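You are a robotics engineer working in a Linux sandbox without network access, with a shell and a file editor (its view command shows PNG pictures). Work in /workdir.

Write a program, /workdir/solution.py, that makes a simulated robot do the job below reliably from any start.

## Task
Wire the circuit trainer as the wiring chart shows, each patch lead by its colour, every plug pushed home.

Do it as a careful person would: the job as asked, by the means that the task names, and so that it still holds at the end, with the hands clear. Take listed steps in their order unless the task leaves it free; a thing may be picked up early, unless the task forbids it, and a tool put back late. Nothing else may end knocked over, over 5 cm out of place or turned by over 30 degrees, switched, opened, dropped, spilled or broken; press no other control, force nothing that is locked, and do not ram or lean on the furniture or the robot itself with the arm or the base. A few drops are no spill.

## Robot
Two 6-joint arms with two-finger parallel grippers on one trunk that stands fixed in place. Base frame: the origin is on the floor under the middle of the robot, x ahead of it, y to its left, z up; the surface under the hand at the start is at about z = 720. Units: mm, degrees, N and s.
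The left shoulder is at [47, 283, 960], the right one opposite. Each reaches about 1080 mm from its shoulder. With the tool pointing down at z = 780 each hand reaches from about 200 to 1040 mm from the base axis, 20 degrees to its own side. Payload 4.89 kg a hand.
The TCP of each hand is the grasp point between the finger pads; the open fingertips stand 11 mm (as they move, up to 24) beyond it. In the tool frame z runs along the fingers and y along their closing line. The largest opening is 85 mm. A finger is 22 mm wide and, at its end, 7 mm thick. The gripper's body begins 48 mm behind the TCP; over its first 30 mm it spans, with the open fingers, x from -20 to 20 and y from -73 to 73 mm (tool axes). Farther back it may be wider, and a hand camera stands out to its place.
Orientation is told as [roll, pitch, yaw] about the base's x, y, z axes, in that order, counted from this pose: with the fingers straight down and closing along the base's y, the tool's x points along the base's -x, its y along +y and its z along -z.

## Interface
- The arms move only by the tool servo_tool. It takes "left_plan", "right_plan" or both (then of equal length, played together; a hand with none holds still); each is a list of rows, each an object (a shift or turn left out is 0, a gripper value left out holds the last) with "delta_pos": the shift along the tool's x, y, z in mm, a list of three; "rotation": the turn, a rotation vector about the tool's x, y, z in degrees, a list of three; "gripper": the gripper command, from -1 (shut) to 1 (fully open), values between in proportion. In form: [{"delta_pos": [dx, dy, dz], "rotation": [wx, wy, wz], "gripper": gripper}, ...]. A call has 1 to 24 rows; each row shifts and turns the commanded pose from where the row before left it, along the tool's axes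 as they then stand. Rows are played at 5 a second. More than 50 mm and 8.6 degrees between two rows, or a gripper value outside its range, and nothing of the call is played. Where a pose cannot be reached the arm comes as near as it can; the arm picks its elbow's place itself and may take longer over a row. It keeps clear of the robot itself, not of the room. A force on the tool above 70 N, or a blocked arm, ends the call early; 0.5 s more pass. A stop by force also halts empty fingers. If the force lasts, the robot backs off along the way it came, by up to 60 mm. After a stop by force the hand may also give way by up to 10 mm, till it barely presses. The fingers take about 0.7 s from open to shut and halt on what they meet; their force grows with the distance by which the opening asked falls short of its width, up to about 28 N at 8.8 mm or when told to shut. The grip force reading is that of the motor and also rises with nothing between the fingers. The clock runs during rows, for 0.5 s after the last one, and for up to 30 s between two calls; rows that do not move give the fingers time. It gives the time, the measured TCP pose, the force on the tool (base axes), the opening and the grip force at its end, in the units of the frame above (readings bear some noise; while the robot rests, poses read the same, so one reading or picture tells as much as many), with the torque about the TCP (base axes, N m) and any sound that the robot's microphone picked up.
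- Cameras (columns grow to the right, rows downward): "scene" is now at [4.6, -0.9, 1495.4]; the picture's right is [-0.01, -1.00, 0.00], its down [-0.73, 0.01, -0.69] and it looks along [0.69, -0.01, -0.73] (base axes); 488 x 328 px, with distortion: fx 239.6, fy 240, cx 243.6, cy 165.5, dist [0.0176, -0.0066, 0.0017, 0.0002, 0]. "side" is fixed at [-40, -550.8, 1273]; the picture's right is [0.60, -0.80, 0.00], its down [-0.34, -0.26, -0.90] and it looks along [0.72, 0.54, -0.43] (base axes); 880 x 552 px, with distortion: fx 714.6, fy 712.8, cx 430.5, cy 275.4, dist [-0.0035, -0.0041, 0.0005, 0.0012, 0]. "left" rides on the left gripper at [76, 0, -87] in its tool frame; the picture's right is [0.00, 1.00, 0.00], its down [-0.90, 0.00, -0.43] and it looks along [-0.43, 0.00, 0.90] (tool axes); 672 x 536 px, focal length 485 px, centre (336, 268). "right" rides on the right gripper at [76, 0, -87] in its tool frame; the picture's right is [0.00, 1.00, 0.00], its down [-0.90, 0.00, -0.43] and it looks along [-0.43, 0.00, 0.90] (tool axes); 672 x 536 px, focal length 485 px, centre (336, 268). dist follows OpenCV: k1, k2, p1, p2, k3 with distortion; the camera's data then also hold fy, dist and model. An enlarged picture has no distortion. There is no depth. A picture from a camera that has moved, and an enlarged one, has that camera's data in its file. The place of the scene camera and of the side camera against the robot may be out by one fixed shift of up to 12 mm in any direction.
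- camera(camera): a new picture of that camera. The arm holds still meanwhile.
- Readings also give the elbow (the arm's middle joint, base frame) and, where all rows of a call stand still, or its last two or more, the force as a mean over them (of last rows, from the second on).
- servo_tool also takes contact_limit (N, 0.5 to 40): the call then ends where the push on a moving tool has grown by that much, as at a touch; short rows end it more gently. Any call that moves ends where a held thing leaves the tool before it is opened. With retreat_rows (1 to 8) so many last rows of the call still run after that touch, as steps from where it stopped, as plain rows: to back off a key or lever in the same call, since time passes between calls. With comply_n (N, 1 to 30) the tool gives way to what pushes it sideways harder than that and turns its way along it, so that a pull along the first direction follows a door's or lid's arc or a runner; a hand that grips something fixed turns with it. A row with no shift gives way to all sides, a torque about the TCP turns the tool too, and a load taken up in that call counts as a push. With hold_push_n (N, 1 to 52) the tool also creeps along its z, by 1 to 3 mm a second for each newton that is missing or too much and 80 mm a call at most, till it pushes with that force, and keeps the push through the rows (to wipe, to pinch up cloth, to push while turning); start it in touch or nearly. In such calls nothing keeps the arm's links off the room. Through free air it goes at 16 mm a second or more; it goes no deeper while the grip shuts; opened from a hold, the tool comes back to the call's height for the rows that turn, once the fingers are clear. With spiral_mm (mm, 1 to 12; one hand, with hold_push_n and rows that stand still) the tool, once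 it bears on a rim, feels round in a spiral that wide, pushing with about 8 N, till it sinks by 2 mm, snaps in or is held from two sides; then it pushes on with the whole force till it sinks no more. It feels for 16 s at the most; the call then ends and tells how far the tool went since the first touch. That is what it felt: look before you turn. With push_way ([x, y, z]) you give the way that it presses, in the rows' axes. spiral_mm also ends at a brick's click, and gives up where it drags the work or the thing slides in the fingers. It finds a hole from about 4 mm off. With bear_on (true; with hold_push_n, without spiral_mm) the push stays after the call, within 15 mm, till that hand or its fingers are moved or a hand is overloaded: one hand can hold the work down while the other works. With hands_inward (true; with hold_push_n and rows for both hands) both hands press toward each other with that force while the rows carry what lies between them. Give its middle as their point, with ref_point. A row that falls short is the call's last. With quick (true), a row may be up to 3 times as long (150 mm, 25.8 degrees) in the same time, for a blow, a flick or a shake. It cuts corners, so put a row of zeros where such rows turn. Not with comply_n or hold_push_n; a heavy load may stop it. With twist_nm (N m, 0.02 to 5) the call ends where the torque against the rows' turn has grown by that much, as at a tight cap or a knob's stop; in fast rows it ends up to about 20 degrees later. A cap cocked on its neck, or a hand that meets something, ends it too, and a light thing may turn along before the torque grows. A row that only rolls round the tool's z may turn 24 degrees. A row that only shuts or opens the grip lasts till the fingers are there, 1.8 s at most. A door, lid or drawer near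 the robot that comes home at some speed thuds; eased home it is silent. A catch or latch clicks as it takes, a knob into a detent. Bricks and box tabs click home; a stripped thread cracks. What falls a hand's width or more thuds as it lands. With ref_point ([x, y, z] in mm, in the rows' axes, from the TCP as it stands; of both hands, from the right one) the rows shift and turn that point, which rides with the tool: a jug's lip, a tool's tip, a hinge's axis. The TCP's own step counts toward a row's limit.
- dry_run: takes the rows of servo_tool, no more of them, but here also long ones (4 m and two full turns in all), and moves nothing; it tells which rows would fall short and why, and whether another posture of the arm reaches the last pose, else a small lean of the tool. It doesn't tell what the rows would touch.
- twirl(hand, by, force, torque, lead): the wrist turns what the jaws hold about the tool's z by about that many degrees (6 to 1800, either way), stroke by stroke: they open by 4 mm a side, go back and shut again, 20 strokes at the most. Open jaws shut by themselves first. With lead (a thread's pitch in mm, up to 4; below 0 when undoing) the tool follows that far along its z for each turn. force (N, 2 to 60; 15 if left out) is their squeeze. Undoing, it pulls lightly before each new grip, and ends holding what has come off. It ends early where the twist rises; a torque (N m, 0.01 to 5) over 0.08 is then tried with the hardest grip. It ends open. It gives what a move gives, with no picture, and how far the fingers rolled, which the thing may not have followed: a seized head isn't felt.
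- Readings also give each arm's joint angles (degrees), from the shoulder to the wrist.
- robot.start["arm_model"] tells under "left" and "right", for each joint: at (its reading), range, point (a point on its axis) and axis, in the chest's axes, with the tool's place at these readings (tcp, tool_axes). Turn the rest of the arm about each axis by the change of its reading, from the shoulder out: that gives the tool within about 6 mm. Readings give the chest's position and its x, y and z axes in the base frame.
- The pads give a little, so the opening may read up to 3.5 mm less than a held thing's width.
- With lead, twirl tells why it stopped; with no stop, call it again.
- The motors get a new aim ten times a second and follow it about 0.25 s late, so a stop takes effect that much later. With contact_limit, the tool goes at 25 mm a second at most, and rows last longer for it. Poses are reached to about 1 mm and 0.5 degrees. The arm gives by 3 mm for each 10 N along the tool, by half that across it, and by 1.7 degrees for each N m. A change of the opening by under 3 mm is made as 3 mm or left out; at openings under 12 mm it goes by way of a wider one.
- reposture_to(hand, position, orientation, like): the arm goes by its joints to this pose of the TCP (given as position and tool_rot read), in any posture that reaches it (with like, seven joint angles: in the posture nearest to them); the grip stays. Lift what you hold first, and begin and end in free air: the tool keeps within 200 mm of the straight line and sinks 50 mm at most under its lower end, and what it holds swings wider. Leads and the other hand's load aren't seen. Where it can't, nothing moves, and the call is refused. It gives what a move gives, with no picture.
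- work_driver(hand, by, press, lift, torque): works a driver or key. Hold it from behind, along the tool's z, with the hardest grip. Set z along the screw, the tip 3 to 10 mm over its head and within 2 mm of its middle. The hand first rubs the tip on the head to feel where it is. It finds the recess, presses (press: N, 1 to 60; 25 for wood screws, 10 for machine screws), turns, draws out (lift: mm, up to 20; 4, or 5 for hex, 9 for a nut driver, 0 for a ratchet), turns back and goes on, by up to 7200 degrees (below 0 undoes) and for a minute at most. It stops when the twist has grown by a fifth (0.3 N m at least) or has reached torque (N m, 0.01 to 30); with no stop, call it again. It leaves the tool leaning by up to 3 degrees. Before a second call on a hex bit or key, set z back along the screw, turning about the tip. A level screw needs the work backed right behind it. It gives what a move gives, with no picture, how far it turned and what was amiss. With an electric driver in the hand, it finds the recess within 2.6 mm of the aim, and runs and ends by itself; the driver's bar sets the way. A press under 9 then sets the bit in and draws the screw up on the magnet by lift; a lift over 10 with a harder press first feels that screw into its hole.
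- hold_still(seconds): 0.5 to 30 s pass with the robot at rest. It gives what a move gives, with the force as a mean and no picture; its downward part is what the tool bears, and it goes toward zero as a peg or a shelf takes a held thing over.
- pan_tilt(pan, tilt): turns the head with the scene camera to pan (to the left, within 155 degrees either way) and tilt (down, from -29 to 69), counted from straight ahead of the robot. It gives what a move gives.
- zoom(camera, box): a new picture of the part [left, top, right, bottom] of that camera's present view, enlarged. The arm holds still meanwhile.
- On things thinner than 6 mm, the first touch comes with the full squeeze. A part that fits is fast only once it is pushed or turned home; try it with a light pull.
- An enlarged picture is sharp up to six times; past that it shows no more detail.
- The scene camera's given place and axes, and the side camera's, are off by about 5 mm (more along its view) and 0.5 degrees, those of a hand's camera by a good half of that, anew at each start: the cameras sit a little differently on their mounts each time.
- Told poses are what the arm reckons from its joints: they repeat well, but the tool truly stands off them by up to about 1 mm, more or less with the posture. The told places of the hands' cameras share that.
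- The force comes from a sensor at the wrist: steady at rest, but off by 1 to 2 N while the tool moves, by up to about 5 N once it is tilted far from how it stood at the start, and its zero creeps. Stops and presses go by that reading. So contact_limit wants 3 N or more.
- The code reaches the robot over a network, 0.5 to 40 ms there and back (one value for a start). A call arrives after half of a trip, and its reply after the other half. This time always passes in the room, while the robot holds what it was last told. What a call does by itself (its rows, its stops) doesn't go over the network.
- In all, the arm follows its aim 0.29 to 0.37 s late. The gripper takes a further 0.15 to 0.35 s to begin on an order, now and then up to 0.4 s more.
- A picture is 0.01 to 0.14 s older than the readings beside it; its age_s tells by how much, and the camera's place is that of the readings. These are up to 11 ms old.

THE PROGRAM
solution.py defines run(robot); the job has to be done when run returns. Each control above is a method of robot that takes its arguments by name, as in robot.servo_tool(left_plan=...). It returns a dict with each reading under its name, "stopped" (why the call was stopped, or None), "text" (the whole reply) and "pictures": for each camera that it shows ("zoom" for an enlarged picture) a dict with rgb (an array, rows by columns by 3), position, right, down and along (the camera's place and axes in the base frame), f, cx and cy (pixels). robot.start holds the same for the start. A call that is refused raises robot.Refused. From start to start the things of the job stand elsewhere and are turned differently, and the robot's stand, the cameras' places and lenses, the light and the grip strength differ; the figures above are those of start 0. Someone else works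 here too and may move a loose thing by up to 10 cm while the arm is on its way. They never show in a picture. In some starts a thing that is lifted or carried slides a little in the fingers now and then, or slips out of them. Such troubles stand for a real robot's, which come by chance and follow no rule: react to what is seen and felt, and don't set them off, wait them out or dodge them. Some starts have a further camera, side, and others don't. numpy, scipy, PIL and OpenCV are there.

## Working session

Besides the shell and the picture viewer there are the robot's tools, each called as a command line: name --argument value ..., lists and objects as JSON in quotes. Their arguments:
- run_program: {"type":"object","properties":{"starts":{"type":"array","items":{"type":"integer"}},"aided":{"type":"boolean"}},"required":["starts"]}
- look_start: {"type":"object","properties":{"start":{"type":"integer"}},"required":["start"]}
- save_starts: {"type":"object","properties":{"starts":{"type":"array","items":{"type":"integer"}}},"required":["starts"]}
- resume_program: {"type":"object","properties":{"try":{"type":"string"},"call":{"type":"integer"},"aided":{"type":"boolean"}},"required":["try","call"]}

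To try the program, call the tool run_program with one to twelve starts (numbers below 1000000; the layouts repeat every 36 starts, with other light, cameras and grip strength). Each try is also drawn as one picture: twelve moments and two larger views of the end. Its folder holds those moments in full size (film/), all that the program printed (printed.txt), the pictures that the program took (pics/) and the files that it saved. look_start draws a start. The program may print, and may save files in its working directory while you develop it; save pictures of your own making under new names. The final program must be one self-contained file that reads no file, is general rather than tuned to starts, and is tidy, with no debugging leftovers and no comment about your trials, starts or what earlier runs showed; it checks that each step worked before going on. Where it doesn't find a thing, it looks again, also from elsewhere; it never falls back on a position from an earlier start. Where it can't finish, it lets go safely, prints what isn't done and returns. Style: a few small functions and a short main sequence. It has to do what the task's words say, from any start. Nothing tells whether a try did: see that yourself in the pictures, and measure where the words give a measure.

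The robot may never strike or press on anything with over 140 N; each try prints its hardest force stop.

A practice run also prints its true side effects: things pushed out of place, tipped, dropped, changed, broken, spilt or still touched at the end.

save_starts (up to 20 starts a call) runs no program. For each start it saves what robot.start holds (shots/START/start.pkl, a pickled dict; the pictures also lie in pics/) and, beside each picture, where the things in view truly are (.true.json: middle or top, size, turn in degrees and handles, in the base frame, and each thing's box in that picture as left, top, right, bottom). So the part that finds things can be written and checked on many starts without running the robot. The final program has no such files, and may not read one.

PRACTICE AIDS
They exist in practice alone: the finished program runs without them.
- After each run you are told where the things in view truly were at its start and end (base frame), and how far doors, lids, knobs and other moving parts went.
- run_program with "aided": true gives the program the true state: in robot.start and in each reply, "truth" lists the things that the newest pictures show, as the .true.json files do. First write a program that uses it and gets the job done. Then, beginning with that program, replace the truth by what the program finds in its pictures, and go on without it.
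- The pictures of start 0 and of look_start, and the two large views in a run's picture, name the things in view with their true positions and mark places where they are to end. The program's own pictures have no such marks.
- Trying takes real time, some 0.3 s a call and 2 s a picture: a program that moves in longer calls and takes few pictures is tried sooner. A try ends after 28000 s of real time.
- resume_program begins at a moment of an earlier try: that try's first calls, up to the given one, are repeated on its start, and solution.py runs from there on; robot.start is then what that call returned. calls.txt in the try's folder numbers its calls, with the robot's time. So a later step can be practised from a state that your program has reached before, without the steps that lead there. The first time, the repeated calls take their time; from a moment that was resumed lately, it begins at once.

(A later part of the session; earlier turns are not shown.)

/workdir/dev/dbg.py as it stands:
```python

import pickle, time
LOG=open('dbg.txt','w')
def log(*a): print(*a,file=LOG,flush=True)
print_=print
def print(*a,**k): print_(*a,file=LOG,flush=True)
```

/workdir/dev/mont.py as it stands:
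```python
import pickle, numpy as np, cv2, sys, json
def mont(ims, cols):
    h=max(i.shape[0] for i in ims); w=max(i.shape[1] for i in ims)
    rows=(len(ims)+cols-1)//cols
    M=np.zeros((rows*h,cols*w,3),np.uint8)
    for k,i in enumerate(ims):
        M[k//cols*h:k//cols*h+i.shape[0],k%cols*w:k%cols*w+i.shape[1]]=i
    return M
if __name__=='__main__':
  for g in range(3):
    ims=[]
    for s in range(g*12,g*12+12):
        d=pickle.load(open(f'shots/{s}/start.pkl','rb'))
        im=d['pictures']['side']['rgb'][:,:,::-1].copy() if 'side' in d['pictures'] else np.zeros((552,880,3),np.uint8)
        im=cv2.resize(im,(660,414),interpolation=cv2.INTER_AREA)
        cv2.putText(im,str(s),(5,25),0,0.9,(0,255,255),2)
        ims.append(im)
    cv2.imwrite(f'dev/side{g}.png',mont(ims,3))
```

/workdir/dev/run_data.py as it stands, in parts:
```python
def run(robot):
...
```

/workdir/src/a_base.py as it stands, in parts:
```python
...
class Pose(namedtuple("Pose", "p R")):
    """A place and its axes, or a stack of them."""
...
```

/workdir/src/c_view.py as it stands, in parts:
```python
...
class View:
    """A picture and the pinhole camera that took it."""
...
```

run_program --starts '[5,8,12,13,17,19,22,23,25,30,32,35]' --aided true

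```text
start 5: the program ran to its end; ended at 101 s after 71 calls; force stops 0; side effects: none; picture: runs/009_start5/film.png
truly, at the start (base frame, mm): red patch lead middle [686.0, 321.0, 736.0]; red patch plug middle [796.0, 354.0, 735.0], turned -10.0 degrees; red patch plug middle [773.0, 290.0, 757.0], turned -90.0 degrees; black patch lead middle [812.0, 197.0, 766.0]; black patch plug middle [811.0, 252.0, 735.0], turned -28.0 degrees; black patch plug middle [846.0, 170.0, 729.0], turned 64.0 degrees; yellow patch lead middle [867.0, -192.0, 773.0]; yellow patch plug middle [800.0, -204.0, 735.0], turned -9.0 degrees; yellow patch plug middle [805.0, -242.0, 735.0], turned -26.0 degrees; blue patch lead middle [749.0, -374.0, 731.0]; blue patch plug middle [773.0, -290.0, 757.0], turned -90.0 degrees; blue patch plug middle [822.0, -347.0, 735.0], turned 125.0 degrees; circuit trainer middle [718.0, 0.0, 778.0], turned -90.0 degrees; trainer kit board middle [663.0, 0.0, 733.0], turned -90.0 degrees
truly, at the end (base frame, mm): red patch lead middle [686.0, 321.0, 736.0]; red patch plug middle [796.0, 354.0, 735.0], turned -10.0 degrees; red patch plug middle [773.0, 290.0, 757.0], turned -90.0 degrees; black patch lead middle [812.0, 197.0, 766.0]; black patch plug middle [811.0, 252.0, 735.0], turned -28.0 degrees; black patch plug middle [846.0, 170.0, 729.0], turned 64.0 degrees; yellow patch lead middle [867.0, -192.0, 773.0]; yellow patch plug middle [800.0, -204.0, 735.0], turned -9.0 degrees; yellow patch plug middle [805.0, -242.0, 735.0], turned -26.0 degrees; blue patch lead middle [749.0, -374.0, 731.0]; blue patch plug middle [773.0, -290.0, 757.0], turned -90.0 degrees; blue patch plug middle [822.0, -347.0, 735.0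], turned 125.0 degrees

start 8: the program ran to its end; ended at 100 s after 77 calls; force stops 0; side effects: none; picture: runs/009_start8/film.png
truly, at the start (base frame, mm): red patch lead middle [681.0, 483.0, 726.0]; red patch plug middle [699.0, 413.0, 726.0], turned -50.0 degrees; red patch plug middle [719.0, 386.0, 733.0], turned 109.0 degrees; black patch lead middle [726.0, 266.0, 756.0]; black patch plug middle [782.0, 237.0, 726.0], turned 16.0 degrees; black patch plug middle [749.0, 228.0, 735.0], turned 28.0 degrees; yellow patch lead middle [692.0, -182.0, 757.0]; yellow patch plug middle [749.0, -210.0, 735.0], turned 0.0 degrees; yellow patch plug middle [720.0, -233.0, 757.0], turned -90.0 degrees; blue patch lead middle [689.0, -291.0, 744.0]; blue patch plug middle [750.0, -297.0, 735.0], turned 2.0 degrees; blue patch plug middle [701.0, -383.0, 729.0], turned -62.0 degrees; circuit trainer middle [663.0, 7.0, 778.0], turned -89.0 degrees; trainer kit board middle [608.0, 6.0, 733.0], turned -89.0 degrees
truly, at the end (base frame, mm): red patch lead middle [681.0, 483.0, 726.0]; red patch plug middle [699.0, 413.0, 726.0], turned -50.0 degrees; red patch plug middle [719.0, 386.0, 733.0], turned 109.0 degrees; black patch lead middle [726.0, 266.0, 756.0]; black patch plug middle [782.0, 237.0, 726.0], turned 16.0 degrees; black patch plug middle [749.0, 228.0, 735.0], turned 28.0 degrees; yellow patch lead middle [692.0, -182.0, 757.0]; yellow patch plug middle [749.0, -210.0, 735.0], turned 0.0 degrees; yellow patch plug middle [720.0, -233.0, 757.0], turned -90.0 degrees; blue patch lead middle [689.0, -291.0, 744.0]; blue patch plug middle [750.0, -297.0, 735.0], turned 2.0 degrees; blue patch plug middle [701.0, -383.0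, 729.0], turned -62.0 degrees

start 12: the program ran to its end; ended at 104 s after 77 calls; force stops 0; side effects: none; picture: runs/009_start12/film.png
truly, at the start (base frame, mm): red patch lead middle [684.0, 447.0, 731.0]; red patch plug middle [745.0, 429.0, 735.0], turned 32.0 degrees; red patch plug middle [726.0, 356.0, 757.0], turned -91.0 degrees; black patch lead middle [746.0, 282.0, 746.0]; black patch plug middle [778.0, 282.0, 736.0], turned -4.0 degrees; black patch plug middle [800.0, 249.0, 729.0], turned 41.0 degrees; yellow patch lead middle [704.0, -138.0, 744.0]; yellow patch plug middle [755.0, -152.0, 735.0], turned -46.0 degrees; yellow patch plug middle [716.0, -174.0, 757.0], turned -91.0 degrees; blue patch lead middle [670.0, -283.0, 742.0]; blue patch plug middle [715.0, -224.0, 757.0], turned -91.0 degrees; blue patch plug middle [733.0, -309.0, 734.0], turned -63.0 degrees; circuit trainer middle [665.0, 67.0, 778.0], turned -91.0 degrees; trainer kit board middle [610.0, 68.0, 733.0], turned -91.0 degrees
truly, at the end (base frame, mm): red patch lead middle [684.0, 447.0, 731.0]; red patch plug middle [745.0, 429.0, 735.0], turned 32.0 degrees; red patch plug middle [726.0, 356.0, 757.0], turned -91.0 degrees; black patch lead middle [746.0, 282.0, 746.0]; black patch plug middle [778.0, 282.0, 736.0], turned -4.0 degrees; black patch plug middle [800.0, 249.0, 729.0], turned 41.0 degrees; yellow patch lead middle [704.0, -138.0, 744.0]; yellow patch plug middle [755.0, -152.0, 735.0], turned -46.0 degrees; yellow patch plug middle [716.0, -174.0, 757.0], turned -91.0 degrees; blue patch lead middle [670.0, -283.0, 742.0]; blue patch plug middle [715.0, -224.0, 757.0], turned -91.0 degrees; blue patch plug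 middle [733.0, -309.0, 734.0], turned -63.0 degrees

start 13: the program ran to its end; ended at 95 s after 73 calls; force stops 0; side effects: none; picture: runs/009_start13/film.png
truly, at the start (base frame, mm): red patch lead middle [703.0, 289.0, 739.0]; red patch plug middle [738.0, 333.0, 726.0], turned 81.0 degrees; red patch plug middle [809.0, 251.0, 726.0], turned -18.0 degrees; black patch lead middle [764.0, 193.0, 754.0]; black patch plug middle [829.0, 196.0, 726.0], turned 89.0 degrees; black patch plug middle [757.0, 163.0, 736.0], turned -177.0 degrees; yellow patch lead middle [771.0, -337.0, 751.0]; yellow patch plug middle [769.0, -239.0, 735.0], turned -114.0 degrees; yellow patch plug middle [751.0, -310.0, 735.0], turned 11.0 degrees; blue patch lead middle [683.0, -440.0, 731.0]; blue patch plug middle [721.0, -337.0, 757.0], turned -91.0 degrees; blue patch plug middle [752.0, -451.0, 726.0], turned 123.0 degrees; circuit trainer middle [672.0, -46.0, 778.0], turned -91.0 degrees; trainer kit board middle [617.0, -44.0, 733.0], turned -91.0 degrees
truly, at the end (base frame, mm): red patch lead middle [703.0, 289.0, 739.0]; red patch plug middle [738.0, 333.0, 726.0], turned 81.0 degrees; red patch plug middle [809.0, 251.0, 726.0], turned -18.0 degrees; black patch lead middle [764.0, 193.0, 754.0]; black patch plug middle [829.0, 196.0, 726.0], turned 89.0 degrees; black patch plug middle [757.0, 163.0, 736.0], turned -177.0 degrees; yellow patch lead middle [771.0, -337.0, 751.0]; yellow patch plug middle [769.0, -239.0, 735.0], turned -114.0 degrees; yellow patch plug middle [751.0, -310.0, 735.0], turned 11.0 degrees; blue patch lead middle [683.0, -440.0, 731.0]; blue patch plug middle [721.0, -337.0, 757.0], turned -91.0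 degrees; blue patch plug middle [752.0, -451.0, 726.0], turned 123.0 degrees

start 17: the program ran to its end; ended at 99 s after 71 calls; force stops 0; side effects: none; picture: runs/009_start17/film.png
truly, at the start (base frame, mm): red patch lead middle [683.0, 375.0, 735.0]; red patch plug middle [764.0, 446.0, 726.0], turned 74.0 degrees; red patch plug middle [773.0, 340.0, 757.0], turned -90.0 degrees; black patch lead middle [780.0, 328.0, 752.0]; black patch plug middle [863.0, 304.0, 726.0], turned -68.0 degrees; black patch plug middle [836.0, 257.0, 733.0], turned 23.0 degrees; yellow patch lead middle [707.0, -197.0, 742.0]; yellow patch plug middle [773.0, -145.0, 757.0], turned -92.0 degrees; yellow patch plug middle [806.0, -165.0, 738.0], turned -21.0 degrees; blue patch lead middle [748.0, -211.0, 739.0]; blue patch plug middle [803.0, -212.0, 735.0], turned 1.0 degrees; blue patch plug middle [757.0, -328.0, 729.0], turned -143.0 degrees; circuit trainer middle [718.0, 50.0, 778.0], turned -90.0 degrees; trainer kit board middle [663.0, 50.0, 733.0], turned -90.0 degrees
truly, at the end (base frame, mm): red patch lead middle [683.0, 375.0, 735.0]; red patch plug middle [764.0, 446.0, 726.0], turned 74.0 degrees; red patch plug middle [773.0, 340.0, 757.0], turned -90.0 degrees; black patch lead middle [780.0, 328.0, 752.0]; black patch plug middle [863.0, 304.0, 726.0], turned -68.0 degrees; black patch plug middle [836.0, 257.0, 733.0], turned 23.0 degrees; yellow patch lead middle [707.0, -197.0, 742.0]; yellow patch plug middle [773.0, -145.0, 757.0], turned -92.0 degrees; yellow patch plug middle [806.0, -165.0, 738.0], turned -21.0 degrees; blue patch lead middle [748.0, -211.0, 739.0]; blue patch plug middle [803.0, -212.0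, 735.0], turned 1.0 degrees; blue patch plug middle [757.0, -328.0, 729.0], turned -143.0 degrees

start 19: the program ran to its end; ended at 106 s after 77 calls; force stops 0; side effects: none; picture: runs/009_start19/film.png
truly, at the start (base frame, mm): red patch lead middle [634.0, 355.0, 735.0]; red patch plug middle [706.0, 440.0, 726.0], turned 44.0 degrees; red patch plug middle [739.0, 334.0, 757.0], turned -92.0 degrees; black patch lead middle [709.0, 281.0, 747.0]; black patch plug middle [781.0, 292.0, 735.0], turned -86.0 degrees; black patch plug middle [806.0, 239.0, 726.0], turned -2.0 degrees; yellow patch lead middle [688.0, -159.0, 742.0]; yellow patch plug middle [770.0, -152.0, 735.0], turned -92.0 degrees; yellow patch plug middle [773.0, -195.0, 735.0], turned 24.0 degrees; blue patch lead middle [693.0, -320.0, 735.0]; blue patch plug middle [757.0, -249.0, 735.0], turned -44.0 degrees; blue patch plug middle [747.0, -316.0, 735.0], turned 107.0 degrees; circuit trainer middle [674.0, 47.0, 778.0], turned -92.0 degrees; trainer kit board middle [619.0, 48.0, 733.0], turned -92.0 degrees
truly, at the end (base frame, mm): red patch lead middle [634.0, 355.0, 735.0]; red patch plug middle [706.0, 440.0, 726.0], turned 44.0 degrees; red patch plug middle [739.0, 334.0, 757.0], turned -92.0 degrees; black patch lead middle [709.0, 281.0, 747.0]; black patch plug middle [781.0, 292.0, 735.0], turned -86.0 degrees; black patch plug middle [806.0, 239.0, 726.0], turned -2.0 degrees; yellow patch lead middle [688.0, -159.0, 742.0]; yellow patch plug middle [770.0, -152.0, 735.0], turned -92.0 degrees; yellow patch plug middle [773.0, -195.0, 735.0], turned 24.0 degrees; blue patch lead middle [693.0, -320.0, 735.0]; blue patch plug middle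 [757.0, -249.0, 735.0], turned -44.0 degrees; blue patch plug middle [747.0, -316.0, 735.0], turned 107.0 degrees

start 22: the program ran to its end; ended at 102 s after 77 calls; force stops 0; side effects: none; picture: runs/009_start22/film.png
truly, at the start (base frame, mm): red patch lead middle [643.0, 247.0, 752.0]; red patch plug middle [670.0, 331.0, 726.0], turned 83.0 degrees; red patch plug middle [699.0, 233.0, 735.0], turned 5.0 degrees; black patch lead middle [666.0, 162.0, 748.0]; black patch plug middle [760.0, 157.0, 726.0], turned 32.0 degrees; black patch plug middle [741.0, 107.0, 727.0], turned -4.0 degrees; yellow patch lead middle [600.0, -296.0, 744.0]; yellow patch plug middle [673.0, -245.0, 757.0], turned -91.0 degrees; yellow patch plug middle [714.0, -309.0, 740.0], turned 34.0 degrees; blue patch lead middle [663.0, -361.0, 739.0]; blue patch plug middle [708.0, -387.0, 735.0], turned -14.0 degrees; blue patch plug middle [659.0, -445.0, 726.0], turned 7.0 degrees; circuit trainer middle [618.0, -50.0, 778.0], turned -90.0 degrees; trainer kit board middle [563.0, -50.0, 733.0], turned -90.0 degrees; wiring chart middle [880.0, -161.0, 853.0], turned -81.0 degrees
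truly, at the end (base frame, mm): red patch lead middle [643.0, 247.0, 752.0]; red patch plug middle [670.0, 331.0, 726.0], turned 83.0 degrees; red patch plug middle [699.0, 233.0, 735.0], turned 5.0 degrees; black patch lead middle [666.0, 162.0, 748.0]; black patch plug middle [760.0, 157.0, 726.0], turned 32.0 degrees; black patch plug middle [741.0, 107.0, 727.0], turned -4.0 degrees; yellow patch lead middle [600.0, -296.0, 744.0]; yellow patch plug middle [673.0, -245.0, 757.0], turned -91.0 degrees; yellow patch plug middle [714.0, -309.0, 740.0], turned 34.0 degrees; blue patch lead middle [663.0, -361.0, 739.0]; blue patch plug middle [708.0, -387.0, 735.0], turned -14.0 degrees; blue patch plug middle [659.0, -445.0, 726.0], turned 7.0 degrees

start 23: the program ran to its end; ended at 102 s after 79 calls; force stops 0; side effects: none; picture: runs/009_start23/film.png
truly, at the start (base frame, mm): red patch lead middle [547.0, 366.0, 731.0]; red patch plug middle [633.0, 369.0, 726.0], turned -91.0 degrees; red patch plug middle [617.0, 281.0, 757.0], turned -89.0 degrees; black patch lead middle [725.0, 281.0, 733.0]; black patch plug middle [644.0, 250.0, 735.0], turned 16.0 degrees; black patch plug middle [670.0, 178.0, 735.0], turned 53.0 degrees; yellow patch lead middle [612.0, -269.0, 750.0]; yellow patch plug middle [666.0, -211.0, 735.0], turned -44.0 degrees; yellow patch plug middle [669.0, -255.0, 735.0], turned -90.0 degrees; blue patch lead middle [611.0, -320.0, 751.0]; blue patch plug middle [638.0, -381.0, 735.0], turned -90.0 degrees; blue patch plug middle [655.0, -416.0, 726.0], turned -103.0 degrees; circuit trainer middle [566.0, -10.0, 778.0], turned -89.0 degrees; wiring chart middle [812.0, 30.0, 853.0], turned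 -90.0 degrees; trainer kit board middle [511.0, -11.0, 733.0], turned -89.0 degrees
truly, at the end (base frame, mm): red patch lead middle [547.0, 366.0, 731.0]; red patch plug middle [633.0, 369.0, 726.0], turned -91.0 degrees; red patch plug middle [617.0, 281.0, 757.0], turned -89.0 degrees; black patch lead middle [725.0, 281.0, 733.0]; black patch plug middle [644.0, 250.0, 735.0], turned 16.0 degrees; black patch plug middle [670.0, 178.0, 735.0], turned 53.0 degrees; yellow patch lead middle [612.0, -269.0, 750.0]; yellow patch plug middle [666.0, -211.0, 735.0], turned -44.0 degrees; yellow patch plug middle [669.0, -255.0, 735.0], turned -90.0 degrees; blue patch lead middle [611.0, -320.0, 751.0]; blue patch plug middle [638.0, -381.0, 735.0], turned -90.0 degrees; blue patch plug middle [655.0, -416.0, 726.0], turned -103.0 degrees

start 25: the program ran to its end; ended at 99 s after 77 calls; force stops 0; side effects: none; picture: runs/009_start25/film.png
truly, at the start (base frame, mm): red patch lead middle [584.0, 285.0, 735.0]; red patch plug middle [689.0, 337.0, 729.0], turned 35.0 degrees; red patch plug middle [673.0, 240.0, 757.0], turned -90.0 degrees; black patch lead middle [671.0, 179.0, 741.0]; black patch plug middle [761.0, 161.0, 727.0], turned 87.0 degrees; black patch plug middle [673.0, 145.0, 757.0], turned -90.0 degrees; yellow patch lead middle [574.0, -268.0, 737.0]; yellow patch plug middle [673.0, -245.0, 757.0], turned -90.0 degrees; yellow patch plug middle [673.0, -290.0, 757.0], turned -90.0 degrees; blue patch lead middle [596.0, -388.0, 735.0]; blue patch plug middle [640.0, -319.0, 735.0], turned -21.0 degrees; blue patch plug middle [683.0, -442.0, 726.0], turned -123.0 degrees; circuit trainer middle [618.0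, -50.0, 778.0], turned -90.0 degrees; wiring chart middle [852.0, -97.0, 853.0], turned -93.0 degrees; trainer kit board middle [563.0, -50.0, 733.0], turned -90.0 degrees
truly, at the end (base frame, mm): red patch lead middle [584.0, 285.0, 735.0]; red patch plug middle [689.0, 337.0, 729.0], turned 35.0 degrees; red patch plug middle [673.0, 240.0, 757.0], turned -90.0 degrees; black patch lead middle [671.0, 179.0, 741.0]; black patch plug middle [761.0, 161.0, 727.0], turned 87.0 degrees; black patch plug middle [673.0, 145.0, 757.0], turned -90.0 degrees; yellow patch lead middle [574.0, -268.0, 737.0]; yellow patch plug middle [673.0, -245.0, 757.0], turned -90.0 degrees; yellow patch plug middle [673.0, -290.0, 757.0], turned -90.0 degrees; blue patch lead middle [596.0, -388.0, 735.0]; blue patch plug middle [640.0, -319.0, 735.0], turned -21.0 degrees; blue patch plug middle [683.0, -442.0, 726.0], turned -123.0 degrees

start 30: the program ran to its end; ended at 94 s after 75 calls; force stops 0; side effects: none; picture: runs/009_start30/film.png
truly, at the start (base frame, mm): red patch lead middle [557.0, 383.0, 731.0]; red patch plug middle [606.0, 384.0, 730.0], turned 61.0 degrees; red patch plug middle [573.0, 290.0, 757.0], turned -90.0 degrees; black patch lead middle [649.0, 213.0, 734.0]; black patch plug middle [613.0, 223.0, 735.0], turned 21.0 degrees; black patch plug middle [650.0, 142.0, 728.0], turned 0.0 degrees; yellow patch lead middle [544.0, -240.0, 742.0]; yellow patch plug middle [573.0, -195.0, 757.0], turned -90.0 degrees; yellow patch plug middle [603.0, -236.0, 735.0], turned 15.0 degrees; blue patch lead middle [509.0, -293.0, 756.0]; blue patch plug middle [618.0, -305.0, 735.0], turned 4.0 degrees; blue patch plug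 middle [573.0, -335.0, 757.0], turned -90.0 degrees; wiring chart middle [809.0, 5.0, 853.0], turned -89.0 degrees; circuit trainer middle [518.0, 0.0, 778.0], turned -90.0 degrees; trainer kit board middle [463.0, 0.0, 733.0], turned -90.0 degrees
truly, at the end (base frame, mm): red patch lead middle [557.0, 383.0, 731.0]; red patch plug middle [606.0, 384.0, 730.0], turned 61.0 degrees; red patch plug middle [573.0, 290.0, 757.0], turned -90.0 degrees; black patch lead middle [649.0, 213.0, 734.0]; black patch plug middle [613.0, 223.0, 735.0], turned 21.0 degrees; black patch plug middle [650.0, 142.0, 728.0], turned 0.0 degrees; yellow patch lead middle [544.0, -240.0, 742.0]; yellow patch plug middle [573.0, -195.0, 757.0], turned -90.0 degrees; yellow patch plug middle [603.0, -236.0, 735.0], turned 15.0 degrees; blue patch lead middle [509.0, -293.0, 756.0]; blue patch plug middle [618.0, -305.0, 735.0], turned 4.0 degrees; blue patch plug middle [573.0, -335.0, 757.0], turned -90.0 degrees

start 32: the program ran to its end; ended at 101 s after 77 calls; force stops 0; side effects: none; picture: runs/009_start32/film.png
truly, at the start (base frame, mm): red patch lead middle [460.0, 428.0, 735.0]; red patch plug middle [562.0, 506.0, 726.0], turned 13.0 degrees; red patch plug middle [547.0, 369.0, 735.0], turned 3.0 degrees; black patch lead middle [551.0, 335.0, 738.0]; black patch plug middle [648.0, 324.0, 726.0], turned 42.0 degrees; black patch plug middle [573.0, 295.0, 757.0], turned -90.0 degrees; yellow patch lead middle [474.0, -118.0, 737.0]; yellow patch plug middle [573.0, -95.0, 757.0], turned -90.0 degrees; yellow patch plug middle [573.0, -140.0, 757.0], turned -90.0 degrees; blue patch lead middle [538.0, -284.0, 731.0]; blue patch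 plug middle [573.0, -190.0, 757.0], turned -90.0 degrees; blue patch plug middle [614.0, -281.0, 726.0], turned 121.0 degrees; circuit trainer middle [518.0, 100.0, 778.0], turned -90.0 degrees; wiring chart middle [795.0, 4.0, 853.0], turned -104.0 degrees; trainer kit board middle [463.0, 100.0, 733.0], turned -90.0 degrees
truly, at the end (base frame, mm): red patch lead middle [460.0, 428.0, 735.0]; red patch plug middle [562.0, 506.0, 726.0], turned 13.0 degrees; red patch plug middle [547.0, 369.0, 735.0], turned 3.0 degrees; black patch lead middle [551.0, 335.0, 738.0]; black patch plug middle [648.0, 324.0, 726.0], turned 42.0 degrees; black patch plug middle [573.0, 295.0, 757.0], turned -90.0 degrees; yellow patch lead middle [474.0, -118.0, 737.0]; yellow patch plug middle [573.0, -95.0, 757.0], turned -90.0 degrees; yellow patch plug middle [573.0, -140.0, 757.0], turned -90.0 degrees; blue patch lead middle [538.0, -284.0, 731.0]; blue patch plug middle [573.0, -190.0, 757.0], turned -90.0 degrees; blue patch plug middle [614.0, -281.0, 726.0], turned 121.0 degrees

start 35: the program ran to its end; ended at 104 s after 73 calls; force stops 0; side effects: none; picture: runs/009_start35/film.png
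truly, at the start (base frame, mm): red patch lead middle [744.0, 340.0, 749.0]; red patch plug middle [773.0, 385.0, 757.0], turned -90.0 degrees; red patch plug middle [806.0, 338.0, 735.0], turned -2.0 degrees; black patch lead middle [767.0, 286.0, 748.0]; black patch plug middle [842.0, 316.0, 730.0], turned 31.0 degrees; black patch plug middle [813.0, 249.0, 735.0], turned -40.0 degrees; yellow patch lead middle [734.0, -191.0, 752.0]; yellow patch plug middle [814.0, -164.0, 735.0], turned 1.0 degrees; yellow patch plug middle [822.0, -220.0, 735.0], turned 25.0 degrees; blue patch lead middle [709.0, -283.0, 741.0]; blue patch plug middle [773.0, -240.0, 757.0], turned -93.0 degrees; blue patch plug middle [820.0, -268.0, 735.0], turned -20.0 degrees; circuit trainer middle [718.0, 50.0, 778.0], turned -90.0 degrees; trainer kit board middle [663.0, 50.0, 733.0], turned -90.0 degrees
truly, at the end (base frame, mm): red patch lead middle [744.0, 340.0, 749.0]; red patch plug middle [773.0, 385.0, 757.0], turned -90.0 degrees; red patch plug middle [806.0, 338.0, 735.0], turned -2.0 degrees; black patch lead middle [767.0, 286.0, 748.0]; black patch plug middle [842.0, 316.0, 730.0], turned 31.0 degrees; black patch plug middle [813.0, 249.0, 735.0], turned -40.0 degrees; yellow patch lead middle [734.0, -191.0, 752.0]; yellow patch plug middle [814.0, -164.0, 735.0], turned 1.0 degrees; yellow patch plug middle [822.0, -220.0, 735.0], turned 25.0 degrees; blue patch lead middle [709.0, -283.0, 741.0]; blue patch plug middle [773.0, -240.0, 757.0], turned -93.0 degrees; blue patch plug middle [820.0, -268.0, 735.0], turned -20.0 degrees
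```

```bash
cd /workdir
cat > dev/load.py <<'E'
import sys,glob,pickle,time,os
sys.path.insert(0,'/workdir/dev')
from mont import mont
for f in sorted(glob.glob('/workdir/src/*.py')): exec(compile(open(f).read(),f,'exec'))
np.set_printoptions(suppress=True,precision=2,linewidth=180)
def unconv(x):
    if isinstance(x,dict) and 'rgb' in x:
        v=View.__new__(View); v.__dict__.update(x); v.rgb=v.rgb.astype(np.float32); v.told=Pose(*v.told); v.camera=Pose(*v.camera); v.maps={}; return v
    if isinstance(x,tuple) and len(x)==2 and isinstance(x[0],np.ndarray): return Pose(*x)
    if isinstance(x,list): return [unconv(y) for y in x]
    return x
DATA={int(p.split('start')[1].split('/')[0]):p for p in glob.glob('/workdir/runs/00[89]_*/data.pkl')}
def load(s): return {k:unconv(v) for k,v in pickle.load(open(DATA[s],'rb')).items()}
def bgr(v): return np.ascontiguousarray(v.rgb[:,:,::-1].astype(np.uint8))
def show(ims,cols,sc=1,name='a'):
    cv2.imwrite(f'/workdir/dev/{name}.png',mont([cv2.resize(i,None,fx=sc,fy=sc,interpolation=cv2.INTER_AREA) for i in ims],cols))
E
grep -h -v '^t \|^\[\]' runs/009*/dbg.txt | cut -c1-100 | sed 's/np.float64//' | awk '{print substr($0,1,90)}' | head -40 | grep -v '^left\|^right'; python3 - <<'E'
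exec(open('/workdir/dev/load.py').read())
ims=[]
for s in sorted(DATA):
    D=load(s)
    print(s,[[v is not None for v in D[k]].count(False) for k in D if k[0] in('close','wide')],end='; ')
    if s in (1,12,23,25,32,35):
      for c,i in (('black',0),('black',2),('yellow',1),('blue',0)): ims.append(bgr(D['close',c][i])[60:460,120:560])
show(ims,6,0.75)
E
```

```text
[ 6.68e+02  8.20e+01 -5.00e-01] 0.6065955569869593 [853.  65.   1.] 0.605778063598432
[692.  -42.   -1.5] 0.6100879311561584 [ 869.  -118.    -2.5] 0.6107500320986697
[ 7.23e+02  4.60e+01 -5.00e-01] 0.5926579158557089 [914. -34.  13.] 0.622782051563263
[674.   38.   -2.5] 0.6282582361447184 [861. -11.   0.] 0.6189480706265098
[638. -45.   0.] 0.6212338381691983 [ 820. -175.    8.] 0.59135218827348
[573.  -7.   1.] 0.6627240008429478 [7.33e+02 3.10e+01 5.00e-01] 0.6154604930626718
[ 6.24e+02 -5.50e+01 -5.00e-01] 0.6440284989382091 [763.  -99.   -2.5] 0.632470545015837
[5.19e+02 1.00e+00 5.00e-01] 0.6801869022218805 [715.   4.   2.] 0.6247121848558125
[5.12e+02 9.90e+01 5.00e-01] 0.6722594970150998 [697.   28.  -13.5] 0.5972792090553987
[720.  52.   0.] 0.5825899196298499 [880.  -6.   1.] 0.6062150213279223
[722.  -5.   0.] 0.5948406426530135 [864. -83.  -2.] 0.6170055709387127
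[6.48e+02 1.20e+01 5.00e-01] 0.6206648145851337 [ 7.97e+02  6.70e+01 -5.00e-01] 0.60281277
0 [0, 0, 0, 0, 0, 0]; 1 [0, 0, 0, 0, 0, 0]; 5 [0, 0, 1, 1, 1, 1]; 8 [0, 0, 1, 0, 0, 0]; 12 [0, 0, 1, 0, 0, 0]; 13 [0, 0, 2, 0, 1, 0]; 17 [0, 0, 2, 1, 0, 1]; 19 [0, 0, 0, 0, 1, 0]; 22 [0, 0, 1, 0, 0, 0]; 23 [0, 0, 0, 0, 0, 0]; 25 [0, 0, 1, 0, 0, 0]; 30 [0, 0, 0, 0, 0, 0]; 32 [0, 0, 0, 0, 0, 0]; 35 [0, 0, 1, 1, 1, 0]; 
```

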